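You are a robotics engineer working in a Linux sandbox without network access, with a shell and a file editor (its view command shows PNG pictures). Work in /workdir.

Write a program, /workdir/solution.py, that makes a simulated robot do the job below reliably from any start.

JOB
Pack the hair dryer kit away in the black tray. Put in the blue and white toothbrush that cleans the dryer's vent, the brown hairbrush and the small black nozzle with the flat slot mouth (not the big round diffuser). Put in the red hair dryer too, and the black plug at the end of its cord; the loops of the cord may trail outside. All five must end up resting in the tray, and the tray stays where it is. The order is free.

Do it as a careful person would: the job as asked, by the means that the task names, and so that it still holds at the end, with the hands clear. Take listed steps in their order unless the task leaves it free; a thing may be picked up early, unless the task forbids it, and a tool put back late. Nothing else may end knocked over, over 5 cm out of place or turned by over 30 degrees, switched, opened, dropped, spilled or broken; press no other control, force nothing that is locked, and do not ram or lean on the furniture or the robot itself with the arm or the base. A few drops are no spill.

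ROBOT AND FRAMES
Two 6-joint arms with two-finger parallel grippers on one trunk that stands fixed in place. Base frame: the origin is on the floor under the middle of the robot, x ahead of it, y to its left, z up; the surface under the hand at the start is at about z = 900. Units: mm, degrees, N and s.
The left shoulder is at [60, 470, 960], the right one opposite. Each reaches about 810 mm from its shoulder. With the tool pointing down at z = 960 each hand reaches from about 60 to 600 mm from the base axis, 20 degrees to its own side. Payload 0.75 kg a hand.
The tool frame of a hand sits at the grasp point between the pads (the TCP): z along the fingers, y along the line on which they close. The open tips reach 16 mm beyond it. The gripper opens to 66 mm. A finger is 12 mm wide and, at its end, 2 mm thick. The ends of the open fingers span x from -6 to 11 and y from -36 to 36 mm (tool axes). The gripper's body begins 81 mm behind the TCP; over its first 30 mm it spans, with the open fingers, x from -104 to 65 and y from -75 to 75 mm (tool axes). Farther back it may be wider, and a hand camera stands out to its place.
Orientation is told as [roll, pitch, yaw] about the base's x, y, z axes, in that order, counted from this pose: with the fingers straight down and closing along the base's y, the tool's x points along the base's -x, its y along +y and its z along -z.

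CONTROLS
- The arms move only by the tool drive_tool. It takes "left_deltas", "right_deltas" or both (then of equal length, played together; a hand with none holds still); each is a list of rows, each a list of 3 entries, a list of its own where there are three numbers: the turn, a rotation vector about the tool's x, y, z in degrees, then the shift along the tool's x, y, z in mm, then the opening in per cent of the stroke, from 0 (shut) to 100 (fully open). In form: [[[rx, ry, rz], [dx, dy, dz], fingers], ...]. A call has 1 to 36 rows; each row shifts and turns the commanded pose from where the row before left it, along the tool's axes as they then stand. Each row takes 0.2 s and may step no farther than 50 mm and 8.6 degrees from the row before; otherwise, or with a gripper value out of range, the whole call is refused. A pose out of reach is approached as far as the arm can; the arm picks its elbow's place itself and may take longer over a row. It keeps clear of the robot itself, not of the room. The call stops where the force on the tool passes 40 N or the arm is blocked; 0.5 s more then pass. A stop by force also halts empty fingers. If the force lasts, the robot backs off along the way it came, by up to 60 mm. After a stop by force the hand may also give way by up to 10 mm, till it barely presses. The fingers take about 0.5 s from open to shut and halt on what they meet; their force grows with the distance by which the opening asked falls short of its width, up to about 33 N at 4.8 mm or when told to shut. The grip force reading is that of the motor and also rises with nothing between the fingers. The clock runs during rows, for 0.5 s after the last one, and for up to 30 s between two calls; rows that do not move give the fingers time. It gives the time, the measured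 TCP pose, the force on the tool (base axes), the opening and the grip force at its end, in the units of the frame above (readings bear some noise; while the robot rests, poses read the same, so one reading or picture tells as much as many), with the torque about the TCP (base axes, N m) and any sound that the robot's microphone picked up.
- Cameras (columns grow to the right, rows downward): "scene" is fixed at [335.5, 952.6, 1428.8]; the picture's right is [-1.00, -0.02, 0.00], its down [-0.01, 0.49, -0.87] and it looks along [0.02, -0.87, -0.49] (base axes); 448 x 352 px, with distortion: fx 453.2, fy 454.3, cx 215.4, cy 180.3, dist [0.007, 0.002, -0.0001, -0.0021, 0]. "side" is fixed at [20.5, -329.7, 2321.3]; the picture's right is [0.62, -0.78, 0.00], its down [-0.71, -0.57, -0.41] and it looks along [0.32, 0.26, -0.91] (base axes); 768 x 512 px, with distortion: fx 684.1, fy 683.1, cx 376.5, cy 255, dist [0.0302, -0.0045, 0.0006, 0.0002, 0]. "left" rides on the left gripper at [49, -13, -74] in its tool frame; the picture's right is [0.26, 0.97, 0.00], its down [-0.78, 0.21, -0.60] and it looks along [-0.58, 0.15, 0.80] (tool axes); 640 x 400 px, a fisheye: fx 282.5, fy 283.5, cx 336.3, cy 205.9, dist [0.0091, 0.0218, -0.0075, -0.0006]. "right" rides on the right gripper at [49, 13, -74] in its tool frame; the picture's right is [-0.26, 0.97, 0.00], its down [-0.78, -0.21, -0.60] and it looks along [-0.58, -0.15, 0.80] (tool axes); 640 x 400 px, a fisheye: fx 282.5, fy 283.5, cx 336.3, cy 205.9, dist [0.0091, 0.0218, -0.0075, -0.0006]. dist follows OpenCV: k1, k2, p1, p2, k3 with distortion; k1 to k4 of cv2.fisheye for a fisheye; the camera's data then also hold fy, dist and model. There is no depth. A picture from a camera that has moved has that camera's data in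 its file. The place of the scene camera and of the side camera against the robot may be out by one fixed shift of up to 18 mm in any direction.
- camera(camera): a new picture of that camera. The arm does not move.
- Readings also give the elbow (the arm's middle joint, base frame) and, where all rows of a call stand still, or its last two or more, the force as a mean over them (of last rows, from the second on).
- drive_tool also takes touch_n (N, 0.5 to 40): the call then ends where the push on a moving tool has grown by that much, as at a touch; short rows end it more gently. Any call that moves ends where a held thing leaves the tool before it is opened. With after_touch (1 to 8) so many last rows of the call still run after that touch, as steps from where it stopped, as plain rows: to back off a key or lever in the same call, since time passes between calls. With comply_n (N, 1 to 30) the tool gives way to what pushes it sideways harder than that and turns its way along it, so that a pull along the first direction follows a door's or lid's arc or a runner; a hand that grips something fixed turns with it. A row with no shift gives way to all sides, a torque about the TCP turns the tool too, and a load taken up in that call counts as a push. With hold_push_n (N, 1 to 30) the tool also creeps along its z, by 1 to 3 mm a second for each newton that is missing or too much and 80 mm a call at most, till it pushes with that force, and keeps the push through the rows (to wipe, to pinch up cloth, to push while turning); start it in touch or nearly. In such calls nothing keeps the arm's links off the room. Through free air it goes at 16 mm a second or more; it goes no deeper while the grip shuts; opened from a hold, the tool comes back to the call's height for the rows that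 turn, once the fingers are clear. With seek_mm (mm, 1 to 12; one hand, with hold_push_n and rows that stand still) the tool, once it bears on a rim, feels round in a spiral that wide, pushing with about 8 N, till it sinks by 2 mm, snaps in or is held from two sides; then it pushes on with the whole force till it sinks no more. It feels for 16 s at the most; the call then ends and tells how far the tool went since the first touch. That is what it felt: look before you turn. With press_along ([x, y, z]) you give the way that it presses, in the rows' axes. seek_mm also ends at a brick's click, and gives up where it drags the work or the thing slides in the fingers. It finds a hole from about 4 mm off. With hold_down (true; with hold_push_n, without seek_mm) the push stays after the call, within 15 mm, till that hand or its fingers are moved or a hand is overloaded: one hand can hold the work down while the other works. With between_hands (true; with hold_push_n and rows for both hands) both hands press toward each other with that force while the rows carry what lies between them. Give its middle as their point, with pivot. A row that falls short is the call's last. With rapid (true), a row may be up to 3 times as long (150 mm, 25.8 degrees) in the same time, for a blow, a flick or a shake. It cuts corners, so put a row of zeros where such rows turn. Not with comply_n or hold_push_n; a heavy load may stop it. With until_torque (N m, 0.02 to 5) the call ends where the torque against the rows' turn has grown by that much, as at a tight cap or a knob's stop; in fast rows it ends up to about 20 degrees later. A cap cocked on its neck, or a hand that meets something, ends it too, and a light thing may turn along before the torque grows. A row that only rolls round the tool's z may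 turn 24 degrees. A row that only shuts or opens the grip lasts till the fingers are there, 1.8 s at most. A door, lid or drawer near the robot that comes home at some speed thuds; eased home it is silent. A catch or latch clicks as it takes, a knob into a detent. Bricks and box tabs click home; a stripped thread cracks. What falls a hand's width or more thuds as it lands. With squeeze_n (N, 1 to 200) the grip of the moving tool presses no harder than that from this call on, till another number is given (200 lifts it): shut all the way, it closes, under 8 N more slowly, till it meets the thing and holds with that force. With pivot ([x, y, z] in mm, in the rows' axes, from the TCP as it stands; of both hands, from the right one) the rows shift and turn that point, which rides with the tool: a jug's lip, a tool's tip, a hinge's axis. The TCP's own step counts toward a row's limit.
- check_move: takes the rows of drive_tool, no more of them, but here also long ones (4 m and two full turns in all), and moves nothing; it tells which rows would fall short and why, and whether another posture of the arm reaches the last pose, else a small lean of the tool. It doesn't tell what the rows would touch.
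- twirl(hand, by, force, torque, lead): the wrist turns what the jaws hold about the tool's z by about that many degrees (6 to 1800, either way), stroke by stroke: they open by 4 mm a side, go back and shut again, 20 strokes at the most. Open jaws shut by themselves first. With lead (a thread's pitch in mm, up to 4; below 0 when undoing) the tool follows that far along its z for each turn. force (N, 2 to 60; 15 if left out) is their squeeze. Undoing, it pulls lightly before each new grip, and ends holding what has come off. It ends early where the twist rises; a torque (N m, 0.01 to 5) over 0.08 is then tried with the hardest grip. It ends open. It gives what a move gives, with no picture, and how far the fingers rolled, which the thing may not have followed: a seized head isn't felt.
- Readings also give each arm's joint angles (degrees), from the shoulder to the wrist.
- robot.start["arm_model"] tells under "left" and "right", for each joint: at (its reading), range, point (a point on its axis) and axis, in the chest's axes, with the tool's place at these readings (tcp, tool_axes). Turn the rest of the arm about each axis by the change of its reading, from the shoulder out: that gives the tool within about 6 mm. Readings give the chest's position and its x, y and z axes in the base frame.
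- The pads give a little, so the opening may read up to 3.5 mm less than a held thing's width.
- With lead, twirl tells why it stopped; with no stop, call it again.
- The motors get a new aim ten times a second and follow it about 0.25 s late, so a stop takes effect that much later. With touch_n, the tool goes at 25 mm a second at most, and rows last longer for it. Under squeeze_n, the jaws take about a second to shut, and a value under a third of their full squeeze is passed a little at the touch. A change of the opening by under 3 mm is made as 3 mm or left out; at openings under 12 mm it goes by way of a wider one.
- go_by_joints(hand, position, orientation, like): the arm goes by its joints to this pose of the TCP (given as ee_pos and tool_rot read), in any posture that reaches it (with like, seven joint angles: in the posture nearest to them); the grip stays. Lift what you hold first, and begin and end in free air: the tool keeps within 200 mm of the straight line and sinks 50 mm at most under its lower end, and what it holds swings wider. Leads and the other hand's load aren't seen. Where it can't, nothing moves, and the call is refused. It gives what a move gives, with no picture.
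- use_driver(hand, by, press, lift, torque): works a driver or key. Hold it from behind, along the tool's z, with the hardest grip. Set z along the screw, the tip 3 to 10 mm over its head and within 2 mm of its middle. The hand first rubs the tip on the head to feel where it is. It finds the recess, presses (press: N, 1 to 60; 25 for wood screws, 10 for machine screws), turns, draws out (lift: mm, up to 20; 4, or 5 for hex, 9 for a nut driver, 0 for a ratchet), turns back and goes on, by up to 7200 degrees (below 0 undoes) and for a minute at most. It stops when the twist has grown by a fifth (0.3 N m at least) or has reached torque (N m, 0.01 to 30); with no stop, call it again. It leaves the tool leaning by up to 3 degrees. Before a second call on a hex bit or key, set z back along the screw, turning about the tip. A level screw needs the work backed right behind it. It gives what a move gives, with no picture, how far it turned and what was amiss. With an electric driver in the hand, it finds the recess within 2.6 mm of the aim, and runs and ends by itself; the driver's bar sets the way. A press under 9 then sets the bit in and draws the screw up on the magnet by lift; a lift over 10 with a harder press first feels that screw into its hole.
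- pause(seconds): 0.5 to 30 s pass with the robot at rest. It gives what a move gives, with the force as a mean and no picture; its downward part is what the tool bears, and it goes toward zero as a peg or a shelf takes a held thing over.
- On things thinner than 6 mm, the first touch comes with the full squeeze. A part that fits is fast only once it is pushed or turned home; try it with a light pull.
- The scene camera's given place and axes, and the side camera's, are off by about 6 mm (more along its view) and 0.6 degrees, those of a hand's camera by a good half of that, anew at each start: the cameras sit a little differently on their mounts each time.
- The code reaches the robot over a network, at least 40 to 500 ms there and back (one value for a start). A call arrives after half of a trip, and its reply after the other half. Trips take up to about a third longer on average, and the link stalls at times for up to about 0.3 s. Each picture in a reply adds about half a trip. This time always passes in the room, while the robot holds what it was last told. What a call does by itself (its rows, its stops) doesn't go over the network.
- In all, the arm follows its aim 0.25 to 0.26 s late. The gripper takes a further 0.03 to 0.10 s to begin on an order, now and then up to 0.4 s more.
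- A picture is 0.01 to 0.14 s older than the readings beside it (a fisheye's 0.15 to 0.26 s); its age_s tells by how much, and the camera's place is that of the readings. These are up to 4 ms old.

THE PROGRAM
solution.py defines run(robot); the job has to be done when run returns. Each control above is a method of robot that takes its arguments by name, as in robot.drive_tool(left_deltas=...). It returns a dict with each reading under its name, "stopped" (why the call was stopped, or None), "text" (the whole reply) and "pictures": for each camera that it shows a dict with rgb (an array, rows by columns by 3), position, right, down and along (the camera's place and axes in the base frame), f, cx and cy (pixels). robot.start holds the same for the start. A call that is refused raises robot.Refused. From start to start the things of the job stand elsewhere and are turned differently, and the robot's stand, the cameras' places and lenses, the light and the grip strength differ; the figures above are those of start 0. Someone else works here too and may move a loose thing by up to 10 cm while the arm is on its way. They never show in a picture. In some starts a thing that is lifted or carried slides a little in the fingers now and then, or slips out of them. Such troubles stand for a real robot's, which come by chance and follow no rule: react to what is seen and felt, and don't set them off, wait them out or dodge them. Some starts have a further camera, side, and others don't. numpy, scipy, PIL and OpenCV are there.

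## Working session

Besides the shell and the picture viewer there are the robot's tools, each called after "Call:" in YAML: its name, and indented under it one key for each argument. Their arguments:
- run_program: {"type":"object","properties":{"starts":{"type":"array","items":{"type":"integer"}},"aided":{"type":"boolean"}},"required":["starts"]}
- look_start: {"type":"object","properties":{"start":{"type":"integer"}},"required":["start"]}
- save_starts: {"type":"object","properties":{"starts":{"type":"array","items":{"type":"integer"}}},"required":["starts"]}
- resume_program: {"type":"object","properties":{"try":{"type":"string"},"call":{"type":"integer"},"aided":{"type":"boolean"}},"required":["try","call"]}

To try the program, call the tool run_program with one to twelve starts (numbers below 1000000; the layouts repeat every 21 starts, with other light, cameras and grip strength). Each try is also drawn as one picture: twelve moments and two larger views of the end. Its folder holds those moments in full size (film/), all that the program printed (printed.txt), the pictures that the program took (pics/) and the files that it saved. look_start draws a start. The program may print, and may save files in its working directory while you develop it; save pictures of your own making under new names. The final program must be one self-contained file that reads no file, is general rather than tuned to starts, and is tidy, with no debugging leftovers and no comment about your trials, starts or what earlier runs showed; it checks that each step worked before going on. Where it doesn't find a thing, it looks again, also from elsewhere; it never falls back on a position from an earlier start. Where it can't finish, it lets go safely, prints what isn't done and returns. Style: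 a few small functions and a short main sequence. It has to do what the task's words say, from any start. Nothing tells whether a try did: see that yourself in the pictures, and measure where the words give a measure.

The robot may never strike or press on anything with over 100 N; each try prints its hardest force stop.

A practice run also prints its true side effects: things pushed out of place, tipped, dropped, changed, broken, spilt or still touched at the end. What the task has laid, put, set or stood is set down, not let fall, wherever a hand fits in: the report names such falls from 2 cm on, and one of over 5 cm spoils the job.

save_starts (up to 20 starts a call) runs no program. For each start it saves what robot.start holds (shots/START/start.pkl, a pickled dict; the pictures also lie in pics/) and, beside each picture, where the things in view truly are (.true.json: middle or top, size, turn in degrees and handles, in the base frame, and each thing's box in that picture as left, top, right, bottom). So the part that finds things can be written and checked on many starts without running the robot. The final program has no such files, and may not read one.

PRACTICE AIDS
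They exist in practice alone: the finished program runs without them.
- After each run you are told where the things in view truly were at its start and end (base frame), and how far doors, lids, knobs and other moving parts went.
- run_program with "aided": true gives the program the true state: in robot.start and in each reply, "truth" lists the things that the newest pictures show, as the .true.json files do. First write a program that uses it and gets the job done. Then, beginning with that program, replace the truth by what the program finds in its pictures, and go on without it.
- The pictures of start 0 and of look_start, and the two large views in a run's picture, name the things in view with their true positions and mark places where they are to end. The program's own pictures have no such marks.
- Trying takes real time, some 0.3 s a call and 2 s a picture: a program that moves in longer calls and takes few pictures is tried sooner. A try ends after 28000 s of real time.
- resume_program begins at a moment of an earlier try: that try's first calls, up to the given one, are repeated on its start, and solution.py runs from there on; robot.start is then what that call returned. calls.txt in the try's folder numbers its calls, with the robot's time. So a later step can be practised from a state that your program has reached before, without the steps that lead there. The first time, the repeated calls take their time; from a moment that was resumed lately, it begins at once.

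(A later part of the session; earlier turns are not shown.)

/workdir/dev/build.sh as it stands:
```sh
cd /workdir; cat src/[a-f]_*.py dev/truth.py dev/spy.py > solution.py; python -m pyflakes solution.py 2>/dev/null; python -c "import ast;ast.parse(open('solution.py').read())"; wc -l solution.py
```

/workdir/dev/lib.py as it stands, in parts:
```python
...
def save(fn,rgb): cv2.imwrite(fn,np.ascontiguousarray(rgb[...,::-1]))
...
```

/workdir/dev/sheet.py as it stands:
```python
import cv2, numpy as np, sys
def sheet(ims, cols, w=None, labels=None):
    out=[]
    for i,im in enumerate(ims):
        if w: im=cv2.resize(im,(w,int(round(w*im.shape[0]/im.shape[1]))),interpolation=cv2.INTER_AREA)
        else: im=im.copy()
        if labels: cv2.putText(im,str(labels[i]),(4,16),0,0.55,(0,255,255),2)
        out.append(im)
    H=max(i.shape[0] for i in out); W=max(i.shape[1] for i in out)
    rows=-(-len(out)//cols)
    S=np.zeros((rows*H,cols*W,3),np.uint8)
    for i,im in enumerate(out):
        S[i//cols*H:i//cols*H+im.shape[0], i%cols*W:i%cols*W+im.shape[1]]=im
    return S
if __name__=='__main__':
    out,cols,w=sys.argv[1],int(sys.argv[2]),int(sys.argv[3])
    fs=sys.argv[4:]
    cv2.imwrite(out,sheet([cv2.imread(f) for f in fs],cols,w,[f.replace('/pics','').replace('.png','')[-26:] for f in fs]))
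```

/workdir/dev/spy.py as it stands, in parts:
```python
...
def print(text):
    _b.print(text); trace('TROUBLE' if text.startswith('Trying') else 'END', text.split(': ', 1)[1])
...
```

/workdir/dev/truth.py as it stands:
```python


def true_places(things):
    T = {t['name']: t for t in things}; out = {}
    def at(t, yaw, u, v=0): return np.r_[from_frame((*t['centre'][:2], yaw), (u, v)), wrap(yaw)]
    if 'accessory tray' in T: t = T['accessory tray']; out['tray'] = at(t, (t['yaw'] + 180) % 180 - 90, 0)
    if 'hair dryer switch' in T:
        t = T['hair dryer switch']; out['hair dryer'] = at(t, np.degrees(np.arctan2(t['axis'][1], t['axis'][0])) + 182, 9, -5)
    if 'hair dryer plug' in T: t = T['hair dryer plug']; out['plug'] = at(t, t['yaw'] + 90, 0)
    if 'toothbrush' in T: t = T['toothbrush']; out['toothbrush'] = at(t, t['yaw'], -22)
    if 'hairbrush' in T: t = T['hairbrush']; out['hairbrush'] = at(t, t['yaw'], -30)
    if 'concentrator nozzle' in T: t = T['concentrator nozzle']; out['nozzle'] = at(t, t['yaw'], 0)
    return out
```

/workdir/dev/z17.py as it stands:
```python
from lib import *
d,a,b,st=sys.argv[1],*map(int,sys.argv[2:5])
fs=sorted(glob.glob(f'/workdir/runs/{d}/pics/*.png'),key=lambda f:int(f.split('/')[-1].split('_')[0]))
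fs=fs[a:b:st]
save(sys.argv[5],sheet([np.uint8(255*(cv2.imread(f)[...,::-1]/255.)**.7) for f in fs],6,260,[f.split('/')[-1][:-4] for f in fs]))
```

Call:
run_program:
  starts: [306,307,308,309,310,311,312,313,314,319,338,359]

```text
start 306: the program ran to its end; ended at 758 s after 433 calls; force stops 0; side effects: none; picture: runs/028_start306/film.png
truly, at the start (base frame, mm): toothbrush middle [588.0, 359.0, 908.0], turned 11.0 degrees; accessory tray middle [520.0, 130.0, 910.0], turned -90.0 degrees; hairbrush middle [518.0, 559.0, 920.0], turned -53.0 degrees; concentrator nozzle middle [369.0, 315.0, 928.0], turned 178.0 degrees; hair dryer plug middle [426.0, -40.0, 909.0], turned 92.0 degrees; hair dryer middle [650.0, -336.0, 921.0], turned 130.0 degrees; hair dryer cord middle [491.0, -216.0, 905.0]
truly, at the end (base frame, mm): toothbrush middle [465.0, 219.0, 912.0], turned 10.0 degrees; accessory tray middle [523.0, 125.0, 910.0], turned -90.0 degrees; hairbrush middle [582.0, 177.0, 924.0], turned -8.0 degrees; concentrator nozzle middle [404.0, 144.0, 932.0], turned -150.0 degrees; hair dryer plug middle [377.0, 74.0, 913.0], turned 87.0 degrees; hair dryer middle [507.0, 67.0, 930.0], turned -116.0 degrees; hair dryer cord middle [415.0, -146.0, 909.0]
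truly, parts that move: outlet switch turns from -12 (shut) to 12 (open) degrees: -12 at the start, -12 to -12 on the way, -12 at the end; fan wheel turns from 0 (shut) to 360 (open) degrees: 0 at the start, -1 to 2.8 on the way, 2.8 at the end; hair dryer switch slides from 0 (shut) to 22 (open) mm: 0 at the start, 0 to 0 on the way, 0 at the end
Trying again: the hairbrush is not where it was.
Trying again: the left arm was stopped in row 3 (left hand): the held thing left the tool; the commanded pose is now the measured one.
Done: all five things lie in the tray.

start 307: the program ran to its end; ended at 820 s after 432 calls; force stops 0; side effects: none; picture: runs/028_start307/film.png
truly, at the start (base frame, mm): toothbrush middle [543.0, 272.0, 908.0], turned 162.0 degrees; accessory tray middle [520.0, 80.0, 910.0], turned -90.0 degrees; hairbrush middle [569.0, 448.0, 920.0], turned -51.0 degrees; concentrator nozzle middle [406.0, 372.0, 928.0], turned -71.0 degrees; hair dryer plug middle [426.0, -90.0, 909.0], turned 92.0 degrees; hair dryer middle [650.0, -386.0, 921.0], turned 130.0 degrees; hair dryer cord middle [491.0, -266.0, 905.0]
truly, at the end (base frame, mm): toothbrush middle [420.0, 100.0, 912.0], turned -77.0 degrees; accessory tray middle [520.0, 80.0, 910.0], turned -90.0 degrees; hairbrush middle [578.0, 160.0, 924.0], turned -9.0 degrees; concentrator nozzle middle [391.0, 51.0, 932.0], turned 151.0 degrees; hair dryer plug middle [391.0, -8.0, 913.0], turned 103.0 degrees; hair dryer middle [526.0, 45.0, 930.0], turned -105.0 degrees; hair dryer cord middle [455.0, -195.0, 909.0]; outlet switch middle [696.0, 645.0, 1017.0], turned to -12.0 degrees (shut -12.0, open 12.0)
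truly, parts that move: hair dryer switch slides from 0 (shut) to 22 (open) mm: 0 at the start, 0 to 0 on the way, 0 at the end; outlet switch turns from -12 (shut) to 12 (open) degrees: -12 at the start, -12 to -12 on the way, -12 at the end; right grey cupboard door turns from 0 (shut) to 108 (open) degrees: 0 at the start, 0 to 0 on the way, 0 at the end; fan wheel turns from 0 (shut) to 360 (open) degrees: -1.5 at the start, -1.5 to 3.2 on the way, 3.2 at the end
Done: all five things lie in the tray.

start 308: the program ran to its end; ended at 727 s after 369 calls; force stops 0; side effects: none; picture: runs/028_start308/film.png
truly, at the start (base frame, mm): toothbrush middle [516.0, 233.0, 908.0], turned -11.0 degrees; accessory tray middle [470.0, 30.0, 910.0], turned -90.0 degrees; hairbrush middle [474.0, 451.0, 920.0], turned -122.0 degrees; concentrator nozzle middle [292.0, 235.0, 928.0], turned -85.0 degrees; hair dryer plug middle [376.0, -140.0, 909.0], turned 92.0 degrees; hair dryer middle [600.0, -436.0, 921.0], turned 130.0 degrees; hair dryer cord middle [440.0, -316.0, 905.0]
truly, at the end (base frame, mm): toothbrush middle [475.0, 119.0, 912.0], turned 1.0 degrees; accessory tray middle [470.0, 30.0, 910.0], turned -90.0 degrees; hairbrush middle [403.0, 29.0, 924.0], turned -59.0 degrees; concentrator nozzle middle [343.0, -11.0, 932.0], turned 148.0 degrees; hair dryer plug middle [339.0, -85.0, 914.0], turned 88.0 degrees; hair dryer middle [538.0, 13.0, 930.0], turned -94.0 degrees; hair dryer cord middle [436.0, -272.0, 910.0]; outlet switch middle [646.0, 595.0, 1017.0], turned to -12.0 degrees (shut -12.0, open 12.0)
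truly, parts that move: hair dryer switch slides from 0 (shut) to 22 (open) mm: 0 at the start, 0 to 0 on the way, 0 at the end; outlet switch turns from -12 (shut) to 12 (open) degrees: -12 at the start, -12 to -12 on the way, -12 at the end; right grey cupboard door turns from 0 (shut) to 108 (open) degrees: 0 at the start, 0 to 0 on the way, 0 at the end; fan wheel turns from 0 (shut) to 360 (open) degrees: -0.2 at the start, -0.4 to -0.1 on the way, -0.1 at the end
Trying again: the hairbrush is not where it was.
Done: all five things lie in the tray.

start 309: the program ran to its end; ended at 822 s after 436 calls; force stops 0; side effects: none; picture: runs/028_start309/film.png
truly, at the start (base frame, mm): toothbrush middle [648.0, 315.0, 908.0], turned 14.0 degrees; accessory tray middle [520.0, 130.0, 910.0], turned -90.0 degrees; hairbrush middle [517.0, 502.0, 920.0], turned 29.0 degrees; concentrator nozzle middle [344.0, 317.0, 928.0], turned -138.0 degrees; hair dryer plug middle [426.0, -40.0, 909.0], turned 92.0 degrees; hair dryer middle [650.0, -336.0, 921.0], turned 130.0 degrees; hair dryer cord middle [491.0, -216.0, 905.0]
truly, at the end (base frame, mm): toothbrush middle [412.0, 183.0, 912.0], turned 130.0 degrees; accessory tray middle [519.0, 128.0, 910.0], turned -90.0 degrees; hairbrush middle [574.0, 208.0, 924.0], turned -10.0 degrees; concentrator nozzle middle [402.0, 121.0, 932.0], turned 96.0 degrees; hair dryer plug middle [374.0, 58.0, 912.0], turned 83.0 degrees; hair dryer middle [536.0, 93.0, 931.0], turned -107.0 degrees; outlet switch middle [696.0, 695.0, 1017.0], turned to -12.0 degrees (shut -12.0, open 12.0)
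truly, parts that move: outlet switch turns from -12 (shut) to 12 (open) degrees: -12 at the start, -12 to -12 on the way, -12 at the end; hair dryer switch slides from 0 (shut) to 22 (open) mm: 0 at the start, 0 to 0 on the way, 0 at the end; fan wheel turns from 0 (shut) to 360 (open) degrees: -0.4 at the start, -0.4 to 0.2 on the way, 0.2 at the end
Trying again: the nozzle is not where it was.
Done: all five things lie in the tray.

start 310: the program ran to its end; ended at 869 s after 533 calls; force stops 0; side effects: none; picture: runs/028_start310/film.png
truly, at the start (base frame, mm): toothbrush middle [482.0, 215.0, 908.0], turned 173.0 degrees; accessory tray middle [470.0, 30.0, 910.0], turned -90.0 degrees; hairbrush middle [511.0, 382.0, 920.0], turned -68.0 degrees; concentrator nozzle middle [279.0, 234.0, 928.0], turned -109.0 degrees; hair dryer plug middle [376.0, -140.0, 909.0], turned 92.0 degrees; hair dryer middle [600.0, -436.0, 921.0], turned 130.0 degrees; comb middle [400.0, 950.0, 902.0], turned -90.0 degrees; hair dryer cord middle [441.0, -316.0, 905.0]; outlet switch middle [646.0, 595.0, 1017.0], turned to -12.0 degrees (shut -12.0, open 12.0); diffuser middle [700.0, 850.0, 939.0], turned -90.0 degrees
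truly, at the end (base frame, mm): toothbrush middle [435.0, 120.0, 911.0], turned -7.0 degrees; accessory tray middle [474.0, 7.0, 910.0], turned -87.0 degrees; hairbrush middle [399.0, 13.0, 924.0], turned 119.0 degrees; concentrator nozzle middle [366.0, -54.0, 932.0], turned -22.0 degrees; hair dryer plug middle [339.0, -116.0, 914.0], turned 88.0 degrees; hair dryer middle [540.0, -36.0, 930.0], turned -103.0 degrees; hair dryer cord middle [424.0, -303.0, 910.0]; outlet switch middle [646.0, 595.0, 1017.0], turned to -12.0 degrees (shut -12.0, open 12.0)
truly, parts that move: outlet switch turns from -12 (shut) to 12 (open) degrees: -12 at the start, -12 to -12 on the way, -12 at the end; hair dryer switch slides from 0 (shut) to 22 (open) mm: 0 at the start, 0 to 0 on the way, 0 at the end; fan wheel turns from 0 (shut) to 360 (open) degrees: -0.2 at the start, -3.1 to -0.2 on the way, -3.1 at the end
Done: all five things lie in the tray.

start 311: the program ran to its end; ended at 706 s after 378 calls; force stops 0; side effects: none; picture: runs/028_start311/film.png
truly, at the start (base frame, mm): toothbrush middle [618.0, 285.0, 908.0], turned -155.0 degrees; accessory tray middle [520.0, 80.0, 910.0], turned -90.0 degrees; hairbrush middle [548.0, 437.0, 920.0], turned -5.0 degrees; concentrator nozzle middle [410.0, 303.0, 928.0], turned -7.0 degrees; hair dryer plug middle [426.0, -90.0, 909.0], turned 92.0 degrees; hair dryer middle [650.0, -386.0, 921.0], turned 130.0 degrees; hair dryer cord middle [490.0, -266.0, 905.0]
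truly, at the end (base frame, mm): toothbrush middle [426.0, 81.0, 912.0], turned -140.0 degrees; accessory tray middle [520.0, 80.0, 910.0], turned -90.0 degrees; hairbrush middle [549.0, 165.0, 924.0], turned -10.0 degrees; concentrator nozzle middle [401.0, 141.0, 932.0], turned -89.0 degrees; hair dryer plug middle [404.0, -4.0, 912.0], turned 93.0 degrees; hair dryer middle [553.0, 28.0, 930.0], turned -113.0 degrees; hair dryer cord middle [457.0, -204.0, 909.0]; outlet switch middle [696.0, 645.0, 1017.0], turned to -12.0 degrees (shut -12.0, open 12.0)
truly, parts that move: outlet switch turns from -12 (shut) to 12 (open) degrees: -12 at the start, -12 to -12 on the way, -12 at the end; hair dryer switch slides from 0 (shut) to 22 (open) mm: 0 at the start, 0 to 0 on the way, 0 at the end; right grey cupboard door turns from 0 (shut) to 108 (open) degrees: 0 at the start, 0 to 0 on the way, 0 at the end; fan wheel turns from 0 (shut) to 360 (open) degrees: -1.1 at the start, -1.1 to 1.2 on the way, 0.9 at the end; middle yellow cupboard door turns from 0 (shut) to 108 (open) degrees: 0 at the start, 0 to 0 on the way, 0 at the end
Done: all five things lie in the tray.

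start 312: the program ran to its end; ended at 828 s after 515 calls; force stops 0; side effects: none; picture: runs/028_start312/film.png
truly, at the start (base frame, mm): toothbrush middle [614.0, 324.0, 908.0], turned 177.0 degrees; accessory tray middle [470.0, 130.0, 910.0], turned -90.0 degrees; hairbrush middle [396.0, 534.0, 920.0], turned 103.0 degrees; concentrator nozzle middle [277.0, 421.0, 928.0], turned 139.0 degrees; hair dryer plug middle [376.0, -40.0, 909.0], turned 92.0 degrees; hair dryer middle [600.0, -336.0, 921.0], turned 130.0 degrees; hair dryer cord middle [441.0, -216.0, 905.0]; hair dryer switch middle [620.0, -301.0, 942.0], slid to 0.0 (shut 0.0, open 22.0)
truly, at the end (base frame, mm): toothbrush middle [347.0, 129.0, 912.0], turned -81.0 degrees; accessory tray middle [472.0, 132.0, 910.0], turned -90.0 degrees; hairbrush middle [525.0, 221.0, 924.0], turned 0.0 degrees; concentrator nozzle middle [411.0, 101.0, 932.0], turned 0.0 degrees; hair dryer plug middle [346.0, 18.0, 914.0], turned 92.0 degrees; hair dryer middle [516.0, 96.0, 930.0], turned -98.0 degrees; outlet switch middle [646.0, 695.0, 1017.0], turned to -12.0 degrees (shut -12.0, open 12.0); hair dryer cord middle [420.0, -171.0, 910.0]; fan wheel middle [480.0, 152.0, 943.0], turned to -0.7 degrees (shut 0.0, open 360.0)
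truly, parts that move: hair dryer switch slides from 0 (shut) to 22 (open) mm: 0 at the start, 0 to 0 on the way, 0 at the end; outlet switch turns from -12 (shut) to 12 (open) degrees: -12 at the start, -12 to -12 on the way, -12 at the end; fan wheel turns from 0 (shut) to 360 (open) degrees: -1.3 at the start, -1.4 to -0.7 on the way, -0.7 at the end
Trying again: the nozzle is not where it was.
Done: all five things lie in the tray.

start 313: the program ran to its end; ended at 724 s after 444 calls; force stops 0; side effects: none; picture: runs/028_start313/film.png
truly, at the start (base frame, mm): toothbrush middle [514.0, 274.0, 908.0], turned -164.0 degrees; accessory tray middle [470.0, 30.0, 910.0], turned -90.0 degrees; hairbrush middle [421.0, 403.0, 920.0], turned 19.0 degrees; concentrator nozzle middle [292.0, 237.0, 928.0], turned -157.0 degrees; hair dryer plug middle [376.0, -140.0, 909.0], turned 92.0 degrees; hair dryer middle [600.0, -436.0, 921.0], turned 130.0 degrees; hair dryer cord middle [440.0, -316.0, 905.0]
truly, at the end (base frame, mm): toothbrush middle [500.0, 118.0, 912.0], turned 0.0 degrees; accessory tray middle [470.0, 30.0, 910.0], turned -90.0 degrees; hairbrush middle [393.0, 35.0, 924.0], turned 121.0 degrees; concentrator nozzle middle [366.0, -34.0, 932.0], turned 2.0 degrees; hair dryer plug middle [339.0, -84.0, 915.0], turned 89.0 degrees; hair dryer middle [539.0, 9.0, 930.0], turned -95.0 degrees; hair dryer cord middle [431.0, -273.0, 910.0]; outlet switch middle [646.0, 595.0, 1017.0], turned to -12.0 degrees (shut -12.0, open 12.0)
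truly, parts that move: hair dryer switch slides from 0 (shut) to 22 (open) mm: 0 at the start, 0 to 0 on the way, 0 at the end; outlet switch turns from -12 (shut) to 12 (open) degrees: -12 at the start, -12 to -12 on the way, -12 at the end; fan wheel turns from 0 (shut) to 360 (open) degrees: -0.8 at the start, -0.8 to -0.4 on the way, -0.4 at the end
Done: all five things lie in the tray.

start 314: the program ran to its end; ended at 656 s after 396 calls; force stops 0; side effects: none; picture: runs/028_start314/film.png
truly, at the start (base frame, mm): toothbrush middle [540.0, 321.0, 908.0], turned 161.0 degrees; accessory tray middle [448.0, 129.0, 910.0], turned -91.0 degrees; hairbrush middle [464.0, 475.0, 920.0], turned -39.0 degrees; concentrator nozzle middle [294.0, 344.0, 928.0], turned -60.0 degrees; hair dryer plug middle [376.0, -40.0, 909.0], turned 92.0 degrees; hair dryer middle [600.0, -336.0, 921.0], turned 130.0 degrees; hair dryer cord middle [441.0, -216.0, 905.0]; hair dryer switch middle [620.0, -301.0, 942.0], slid to 0.0 (shut 0.0, open 22.0)
truly, at the end (base frame, mm): toothbrush middle [390.0, 206.0, 912.0], turned -10.0 degrees; accessory tray middle [448.0, 129.0, 910.0], turned -91.0 degrees; hairbrush middle [505.0, 208.0, 924.0], turned -12.0 degrees; concentrator nozzle middle [351.0, 151.0, 932.0], turned -150.0 degrees; hair dryer plug middle [311.0, 60.0, 913.0], turned 98.0 degrees; hair dryer middle [458.0, 77.0, 930.0], turned -114.0 degrees; outlet switch middle [646.0, 695.0, 1017.0], turned to -12.0 degrees (shut -12.0, open 12.0); fan wheel middle [439.0, 140.0, 943.0], turned to -0.0 degrees (shut 0.0, open 360.0); hair dryer cord middle [375.0, -142.0, 909.0]
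truly, parts that move: hair dryer switch slides from 0 (shut) to 22 (open) mm: 0 at the start, 0 to 0 on the way, 0 at the end; outlet switch turns from -12 (shut) to 12 (open) degrees: -12 at the start, -12 to -12 on the way, -12 at the end; fan wheel turns from 0 (shut) to 360 (open) degrees: -0 at the start, -0 to -0 on the way, -0 at the end
Done: all five things lie in the tray.

start 319: the program ran to its end; ended at 788 s after 448 calls; force stops 0; side effects: none; picture: runs/028_start319/film.png
truly, at the start (base frame, mm): toothbrush middle [575.0, 280.0, 908.0], turned 27.0 degrees; accessory tray middle [567.0, 79.0, 910.0], turned -89.0 degrees; hairbrush middle [501.0, 498.0, 920.0], turned -106.0 degrees; concentrator nozzle middle [419.0, 275.0, 928.0], turned 0.0 degrees; hair dryer plug middle [426.0, -90.0, 909.0], turned 92.0 degrees; hair dryer middle [650.0, -386.0, 921.0], turned 130.0 degrees; hair dryer cord middle [491.0, -266.0, 905.0]; comb middle [450.0, 1000.0, 902.0], turned -90.0 degrees; outlet switch middle [696.0, 645.0, 1017.0], turned to -12.0 degrees (shut -12.0, open 12.0)
truly, at the end (base frame, mm): toothbrush middle [624.0, 179.0, 912.0], turned 1.0 degrees; accessory tray middle [567.0, 79.0, 910.0], turned -89.0 degrees; hairbrush middle [617.0, 140.0, 924.0], turned -9.0 degrees; concentrator nozzle middle [454.0, 126.0, 932.0], turned -176.0 degrees; hair dryer plug middle [443.0, 22.0, 913.0], turned 78.0 degrees; hair dryer middle [560.0, 15.0, 929.0], turned -112.0 degrees; hair dryer cord middle [460.0, -202.0, 909.0]; outlet switch middle [696.0, 645.0, 1017.0], turned to -12.0 degrees (shut -12.0, open 12.0)
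truly, parts that move: outlet switch turns from -12 (shut) to 12 (open) degrees: -12 at the start, -12 to -12 on the way, -12 at the end; hair dryer switch slides from 0 (shut) to 22 (open) mm: 0 at the start, 0 to 0 on the way, 0 at the end; fan wheel turns from 0 (shut) to 360 (open) degrees: -0.8 at the start, -0.8 to -0.7 on the way, -0.8 at the end; middle yellow cupboard door turns from 0 (shut) to 108 (open) degrees: 0 at the start, 0 to 0 on the way, 0 at the end
Trying again: the left arm was stopped in row 3 (left hand): the held thing left the tool; the commanded pose is now the measured one.
Done: all five things lie in the tray.

start 338: the program ran to its end; ended at 806 s after 487 calls; force stops 0; side effects: none; picture: runs/028_start338/film.png
truly, at the start (base frame, mm): toothbrush middle [544.0, 228.0, 908.0], turned 3.0 degrees; accessory tray middle [470.0, 30.0, 910.0], turned -90.0 degrees; hairbrush middle [488.0, 430.0, 920.0], turned -56.0 degrees; concentrator nozzle middle [342.0, 232.0, 928.0], turned -19.0 degrees; hair dryer plug middle [376.0, -140.0, 909.0], turned 92.0 degrees; hair dryer middle [600.0, -436.0, 921.0], turned 130.0 degrees; comb middle [400.0, 950.0, 902.0], turned -90.0 degrees; hair dryer cord middle [440.0, -316.0, 905.0]; outlet switch middle [646.0, 595.0, 1017.0], turned to -12.0 degrees (shut -12.0, open 12.0); diffuser middle [700.0, 850.0, 939.0], turned -90.0 degrees
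truly, at the end (base frame, mm): toothbrush middle [379.0, 57.0, 912.0], turned 110.0 degrees; accessory tray middle [467.0, 29.0, 910.0], turned -90.0 degrees; hairbrush middle [520.0, 111.0, 924.0], turned -9.0 degrees; concentrator nozzle middle [354.0, -14.0, 932.0], turned 150.0 degrees; hair dryer plug middle [337.0, -76.0, 912.0], turned 106.0 degrees; hair dryer middle [493.0, -21.0, 930.0], turned -110.0 degrees; hair dryer cord middle [399.0, -254.0, 909.0]; outlet switch middle [646.0, 595.0, 1017.0], turned to -12.0 degrees (shut -12.0, open 12.0)
truly, parts that move: outlet switch turns from -12 (shut) to 12 (open) degrees: -12 at the start, -12 to -12 on the way, -12 at the end; fan wheel turns from 0 (shut) to 360 (open) degrees: 0 at the start, -0.6 to 0.2 on the way, -0.6 at the end; hair dryer switch slides from 0 (shut) to 22 (open) mm: 0 at the start, 0 to 0 on the way, 0 at the end
Done: all five things lie in the tray.

start 359: the program ran to its end; ended at 813 s after 427 calls; force stops 0; side effects: none; picture: runs/028_start359/film.png
truly, at the start (base frame, mm): toothbrush middle [544.0, 228.0, 908.0], turned 3.0 degrees; accessory tray middle [470.0, 30.0, 910.0], turned -90.0 degrees; hairbrush middle [488.0, 430.0, 920.0], turned -56.0 degrees; concentrator nozzle middle [342.0, 232.0, 928.0], turned -19.0 degrees; hair dryer plug middle [376.0, -140.0, 909.0], turned 92.0 degrees; hair dryer middle [600.0, -436.0, 921.0], turned 130.0 degrees; hair dryer cord middle [441.0, -316.0, 905.0]; comb middle [400.0, 950.0, 902.0], turned -90.0 degrees; outlet switch middle [646.0, 595.0, 1017.0], turned to -12.0 degrees (shut -12.0, open 12.0)
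truly, at the end (base frame, mm): toothbrush middle [352.0, 41.0, 912.0], turned -110.0 degrees; accessory tray middle [470.0, 30.0, 910.0], turned -90.0 degrees; hairbrush middle [529.0, 113.0, 924.0], turned -10.0 degrees; concentrator nozzle middle [395.0, -5.0, 932.0], turned -31.0 degrees; hair dryer plug middle [345.0, -68.0, 912.0], turned 106.0 degrees; hair dryer middle [496.0, -20.0, 930.0], turned -108.0 degrees; hair dryer cord middle [398.0, -253.0, 909.0]; outlet switch middle [646.0, 595.0, 1017.0], turned to -12.0 degrees (shut -12.0, open 12.0)
truly, parts that move: outlet switch turns from -12 (shut) to 12 (open) degrees: -12 at the start, -12 to -12 on the way, -12 at the end; hair dryer switch slides from 0 (shut) to 22 (open) mm: 0 at the start, 0 to 0 on the way, 0 at the end; fan wheel turns from 0 (shut) to 360 (open) degrees: 0 at the start, 0 to 0 on the way, 0 at the end
Done: all five things lie in the tray.
```

```bash
cd /workdir/dev; export OMP_NUM_THREADS=1; ls ../runs/028_start310/pics/*.png | wc -l; python z17.py 028_start310 20 80 1 /workdir/v/a.png; python z17.py 028_start310 80 150 1 /workdir/v/b.png
```

```text
139
```

View /workdir/runs/028_start310/film.png

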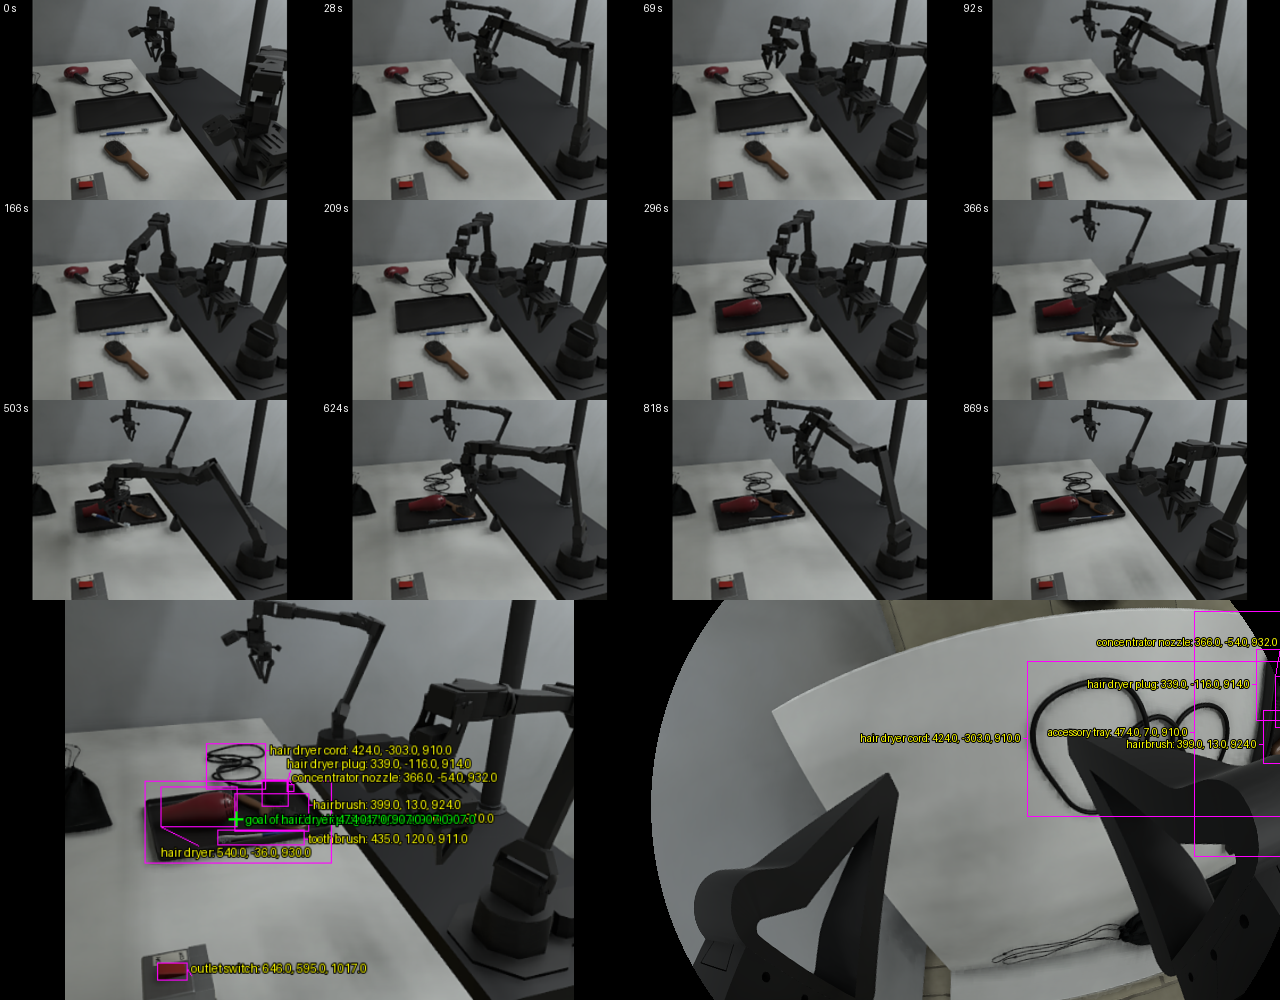

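View /workdir/v/a.png

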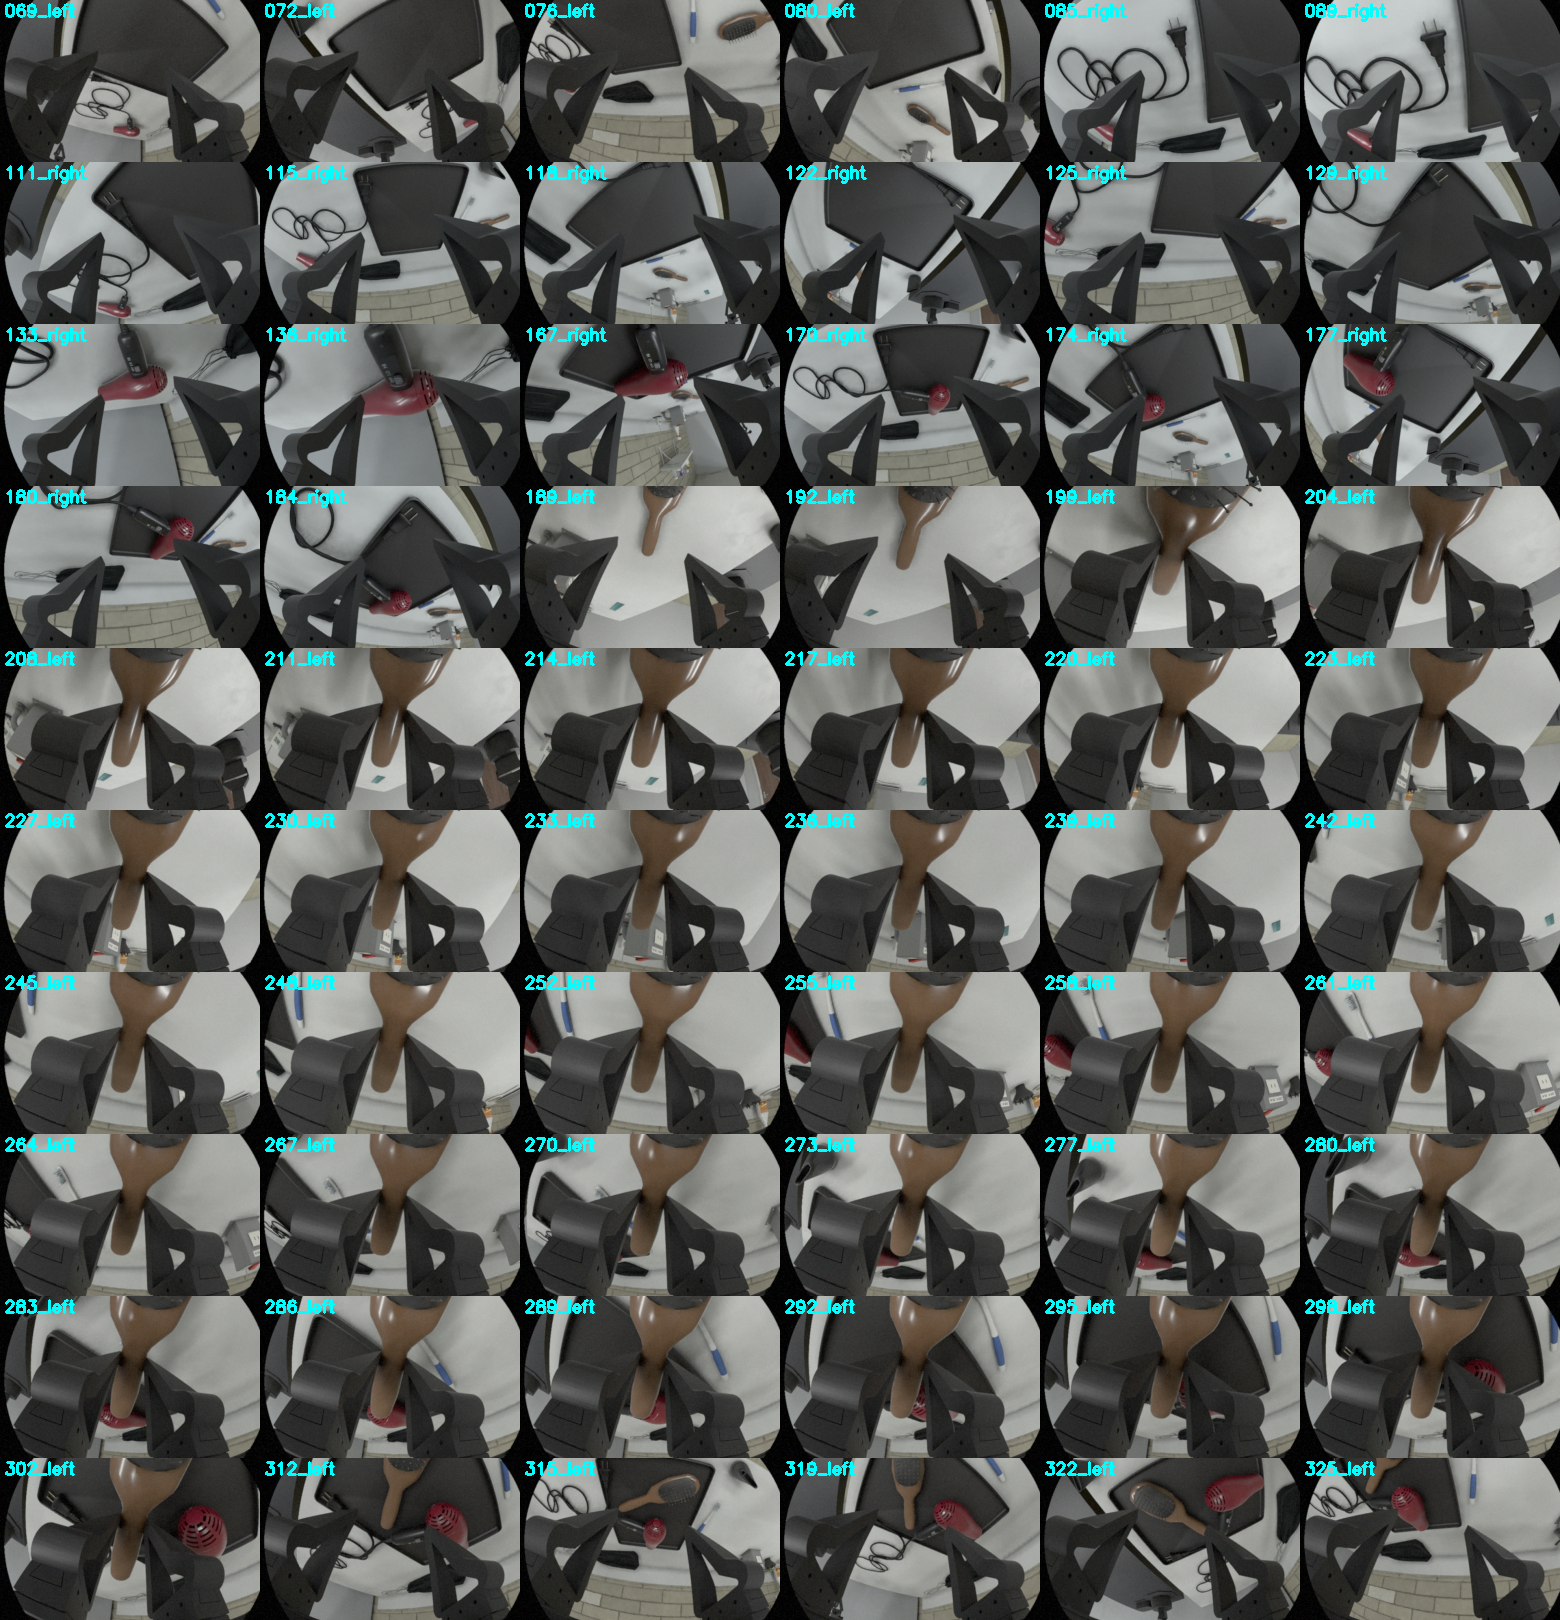

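```bash
cd /workdir/dev; cat > z18.py <<'E'
from lib import *
fs=sorted(glob.glob(f'/workdir/runs/{sys.argv[1]}/film/*.png')); a=cv2.imread(fs[0]); print(a.shape)
e=cv2.Canny(cv2.GaussianBlur(a,(0,0),1),40,90)
ims=[]
for f in fs:
    im=np.uint8(255*(cv2.imread(f)[...,::-1]/255.)**.7); im=cv2.resize(im,None,fx=3,fy=3,interpolation=cv2.INTER_CUBIC)
    ys,xs=np.nonzero(e); im[ys*3+1,xs*3+1]=(0,255,0)
    h,w=im.shape[:2]; ims.append(im[int(h*.38):int(h*.75),int(w*.1):int(w*.65)])
save('/workdir/v/c.png',sheet(ims,3,520,[f.split('/')[-1] for f in fs]))
E
python z18.py 028_start310
```

```text
(400, 640, 3)
```

View /workdir/v/c.png

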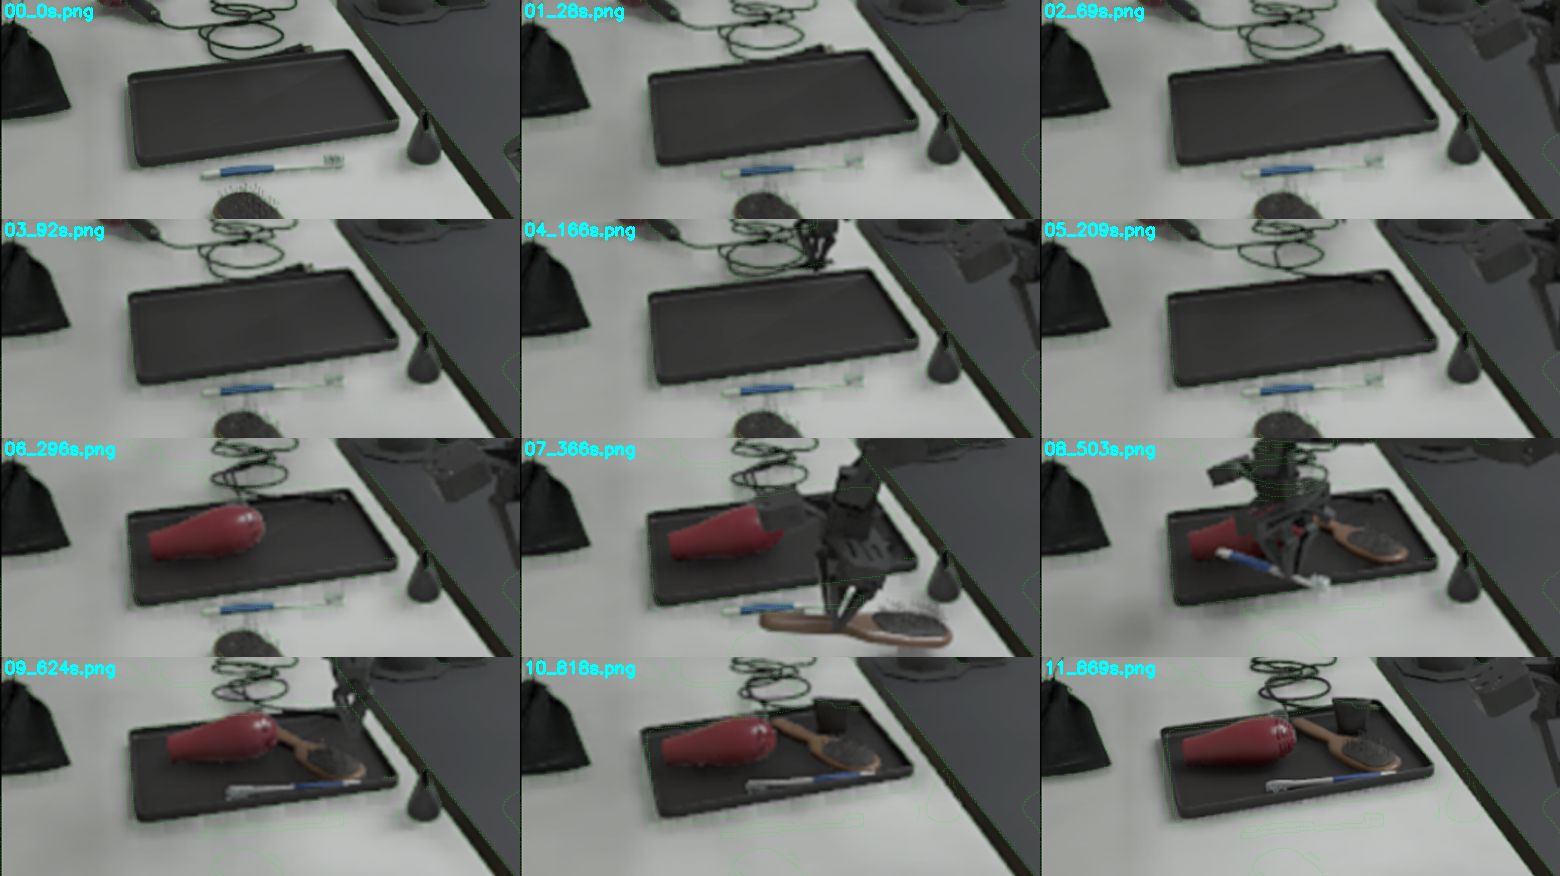

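View /workdir/v/b.png

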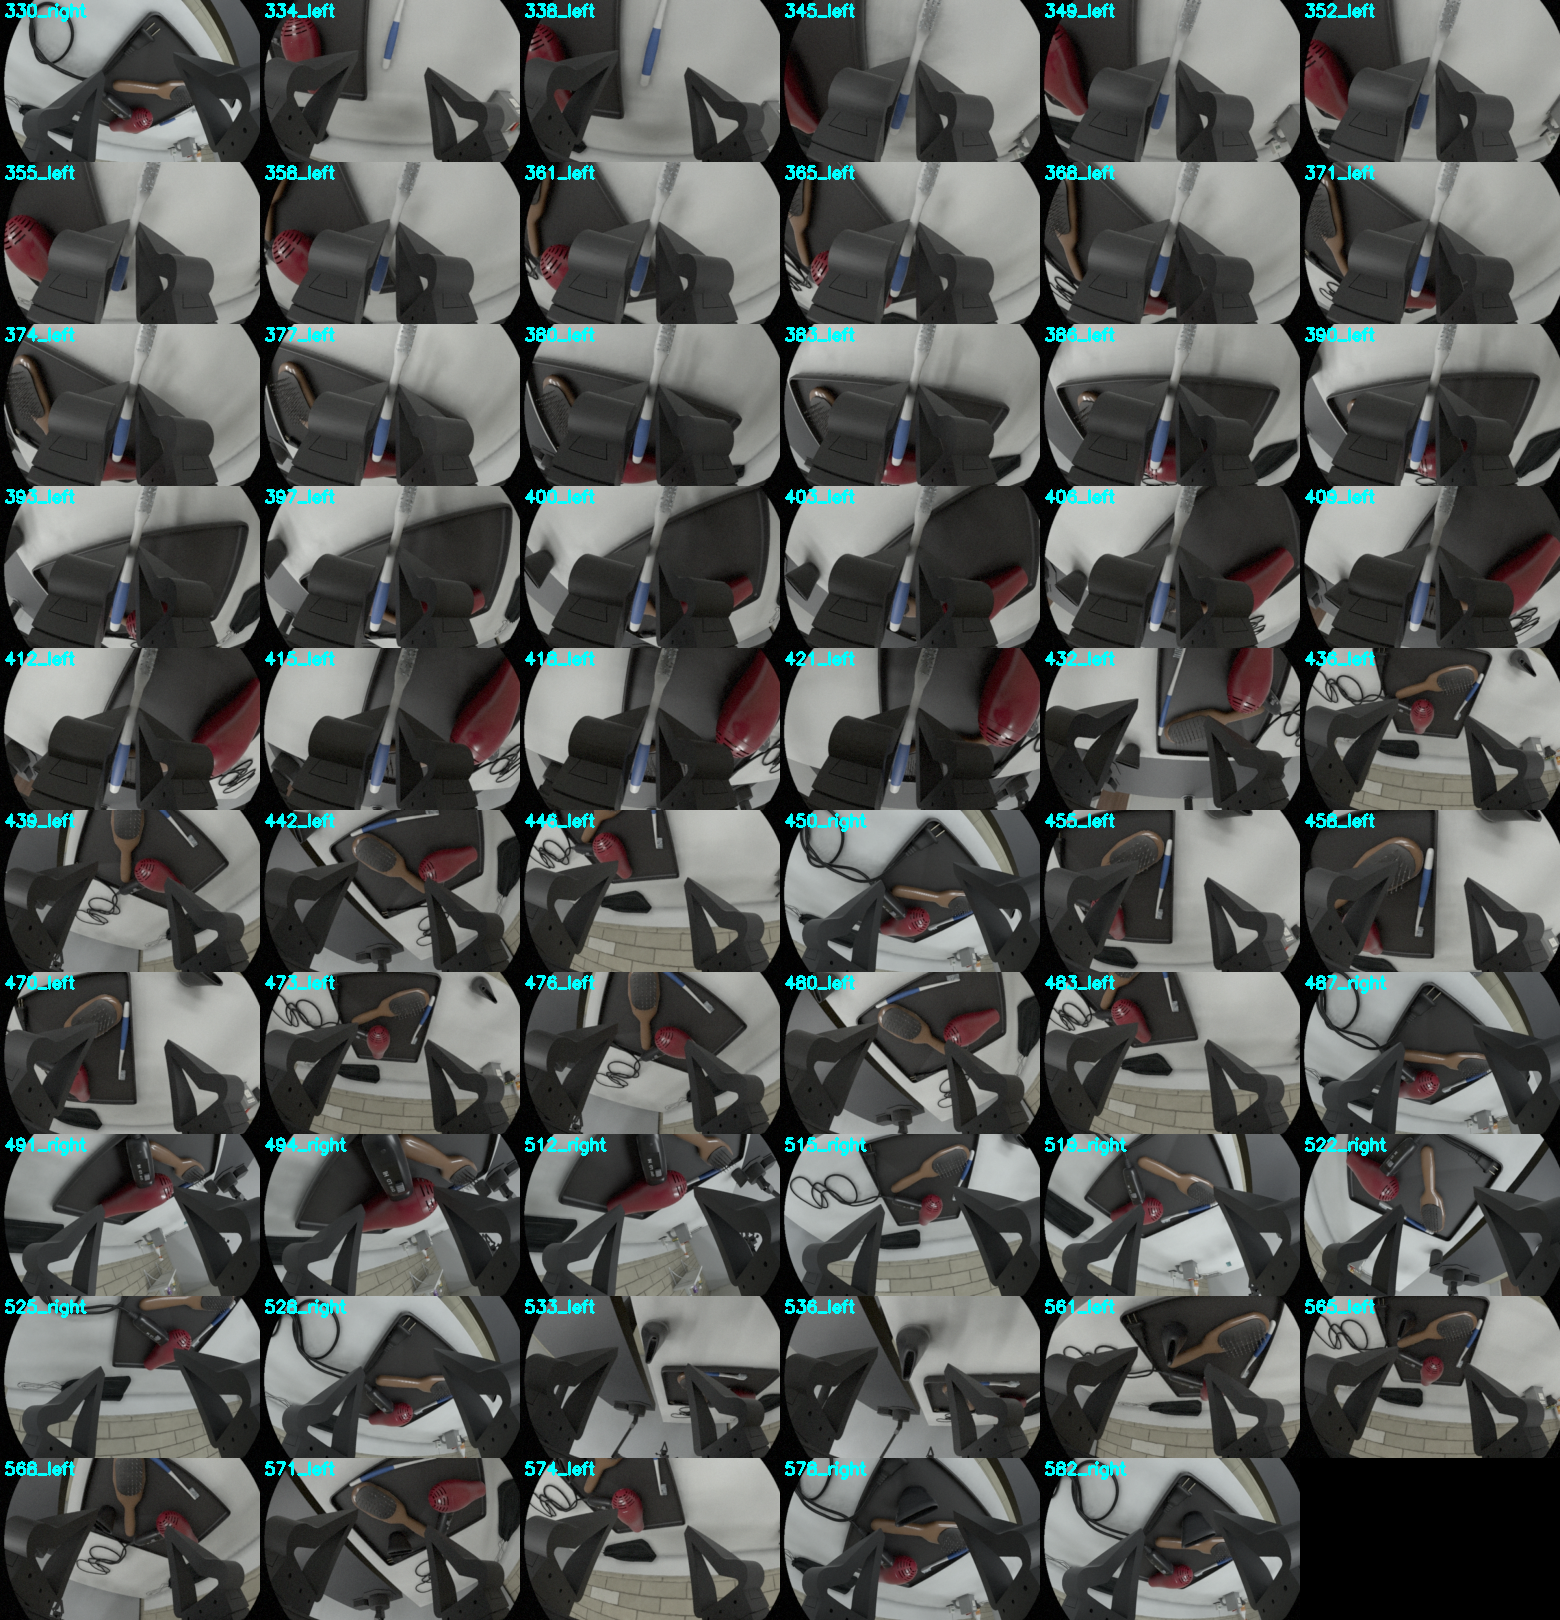

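```bash
cd /workdir; cp solution.py dev/solution_028.py; bash dev/build.sh
```

```text
1200 solution.py
```

Call:
run_program:
  starts: [310]
  aided: true

```text
start 310: the program ran to its end; ended at 726 s after 455 calls; force stops 0; side effects: none; picture: runs/029_start310/film.png
truly, at the start (base frame, mm): toothbrush middle [482.0, 215.0, 908.0], turned 173.0 degrees; accessory tray middle [470.0, 30.0, 910.0], turned -90.0 degrees; hairbrush middle [511.0, 382.0, 920.0], turned -68.0 degrees; concentrator nozzle middle [279.0, 234.0, 928.0], turned -109.0 degrees; hair dryer plug middle [376.0, -140.0, 909.0], turned 92.0 degrees; hair dryer middle [600.0, -436.0, 921.0], turned 130.0 degrees; comb middle [400.0, 950.0, 902.0], turned -90.0 degrees; hair dryer cord middle [441.0, -316.0, 905.0]; outlet switch middle [646.0, 595.0, 1017.0], turned to -12.0 degrees (shut -12.0, open 12.0); diffuser middle [700.0, 850.0, 939.0], turned -90.0 degrees
truly, at the end (base frame, mm): toothbrush middle [511.0, 121.0, 912.0], turned 0.0 degrees; accessory tray middle [471.0, 30.0, 910.0], turned -90.0 degrees; hairbrush middle [396.0, 37.0, 924.0], turned 121.0 degrees; concentrator nozzle middle [364.0, -22.0, 932.0], turned -58.0 degrees; hair dryer plug middle [340.0, -84.0, 915.0], turned 89.0 degrees; hair dryer middle [540.0, -1.0, 931.0], turned -97.0 degrees; hair dryer cord middle [427.0, -275.0, 910.0]; outlet switch middle [646.0, 595.0, 1017.0], turned to -12.0 degrees (shut -12.0, open 12.0)
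truly, parts that move: outlet switch turns from -12 (shut) to 12 (open) degrees: -12 at the start, -12 to -12 on the way, -12 at the end; hair dryer switch slides from 0 (shut) to 22 (open) mm: 0 at the start, 0 to 0 on the way, 0 at the end; fan wheel turns from 0 (shut) to 360 (open) degrees: -0.6 at the start, -0.9 to -0.6 on the way, -0.9 at the end
Done: all five things lie in the tray.
```

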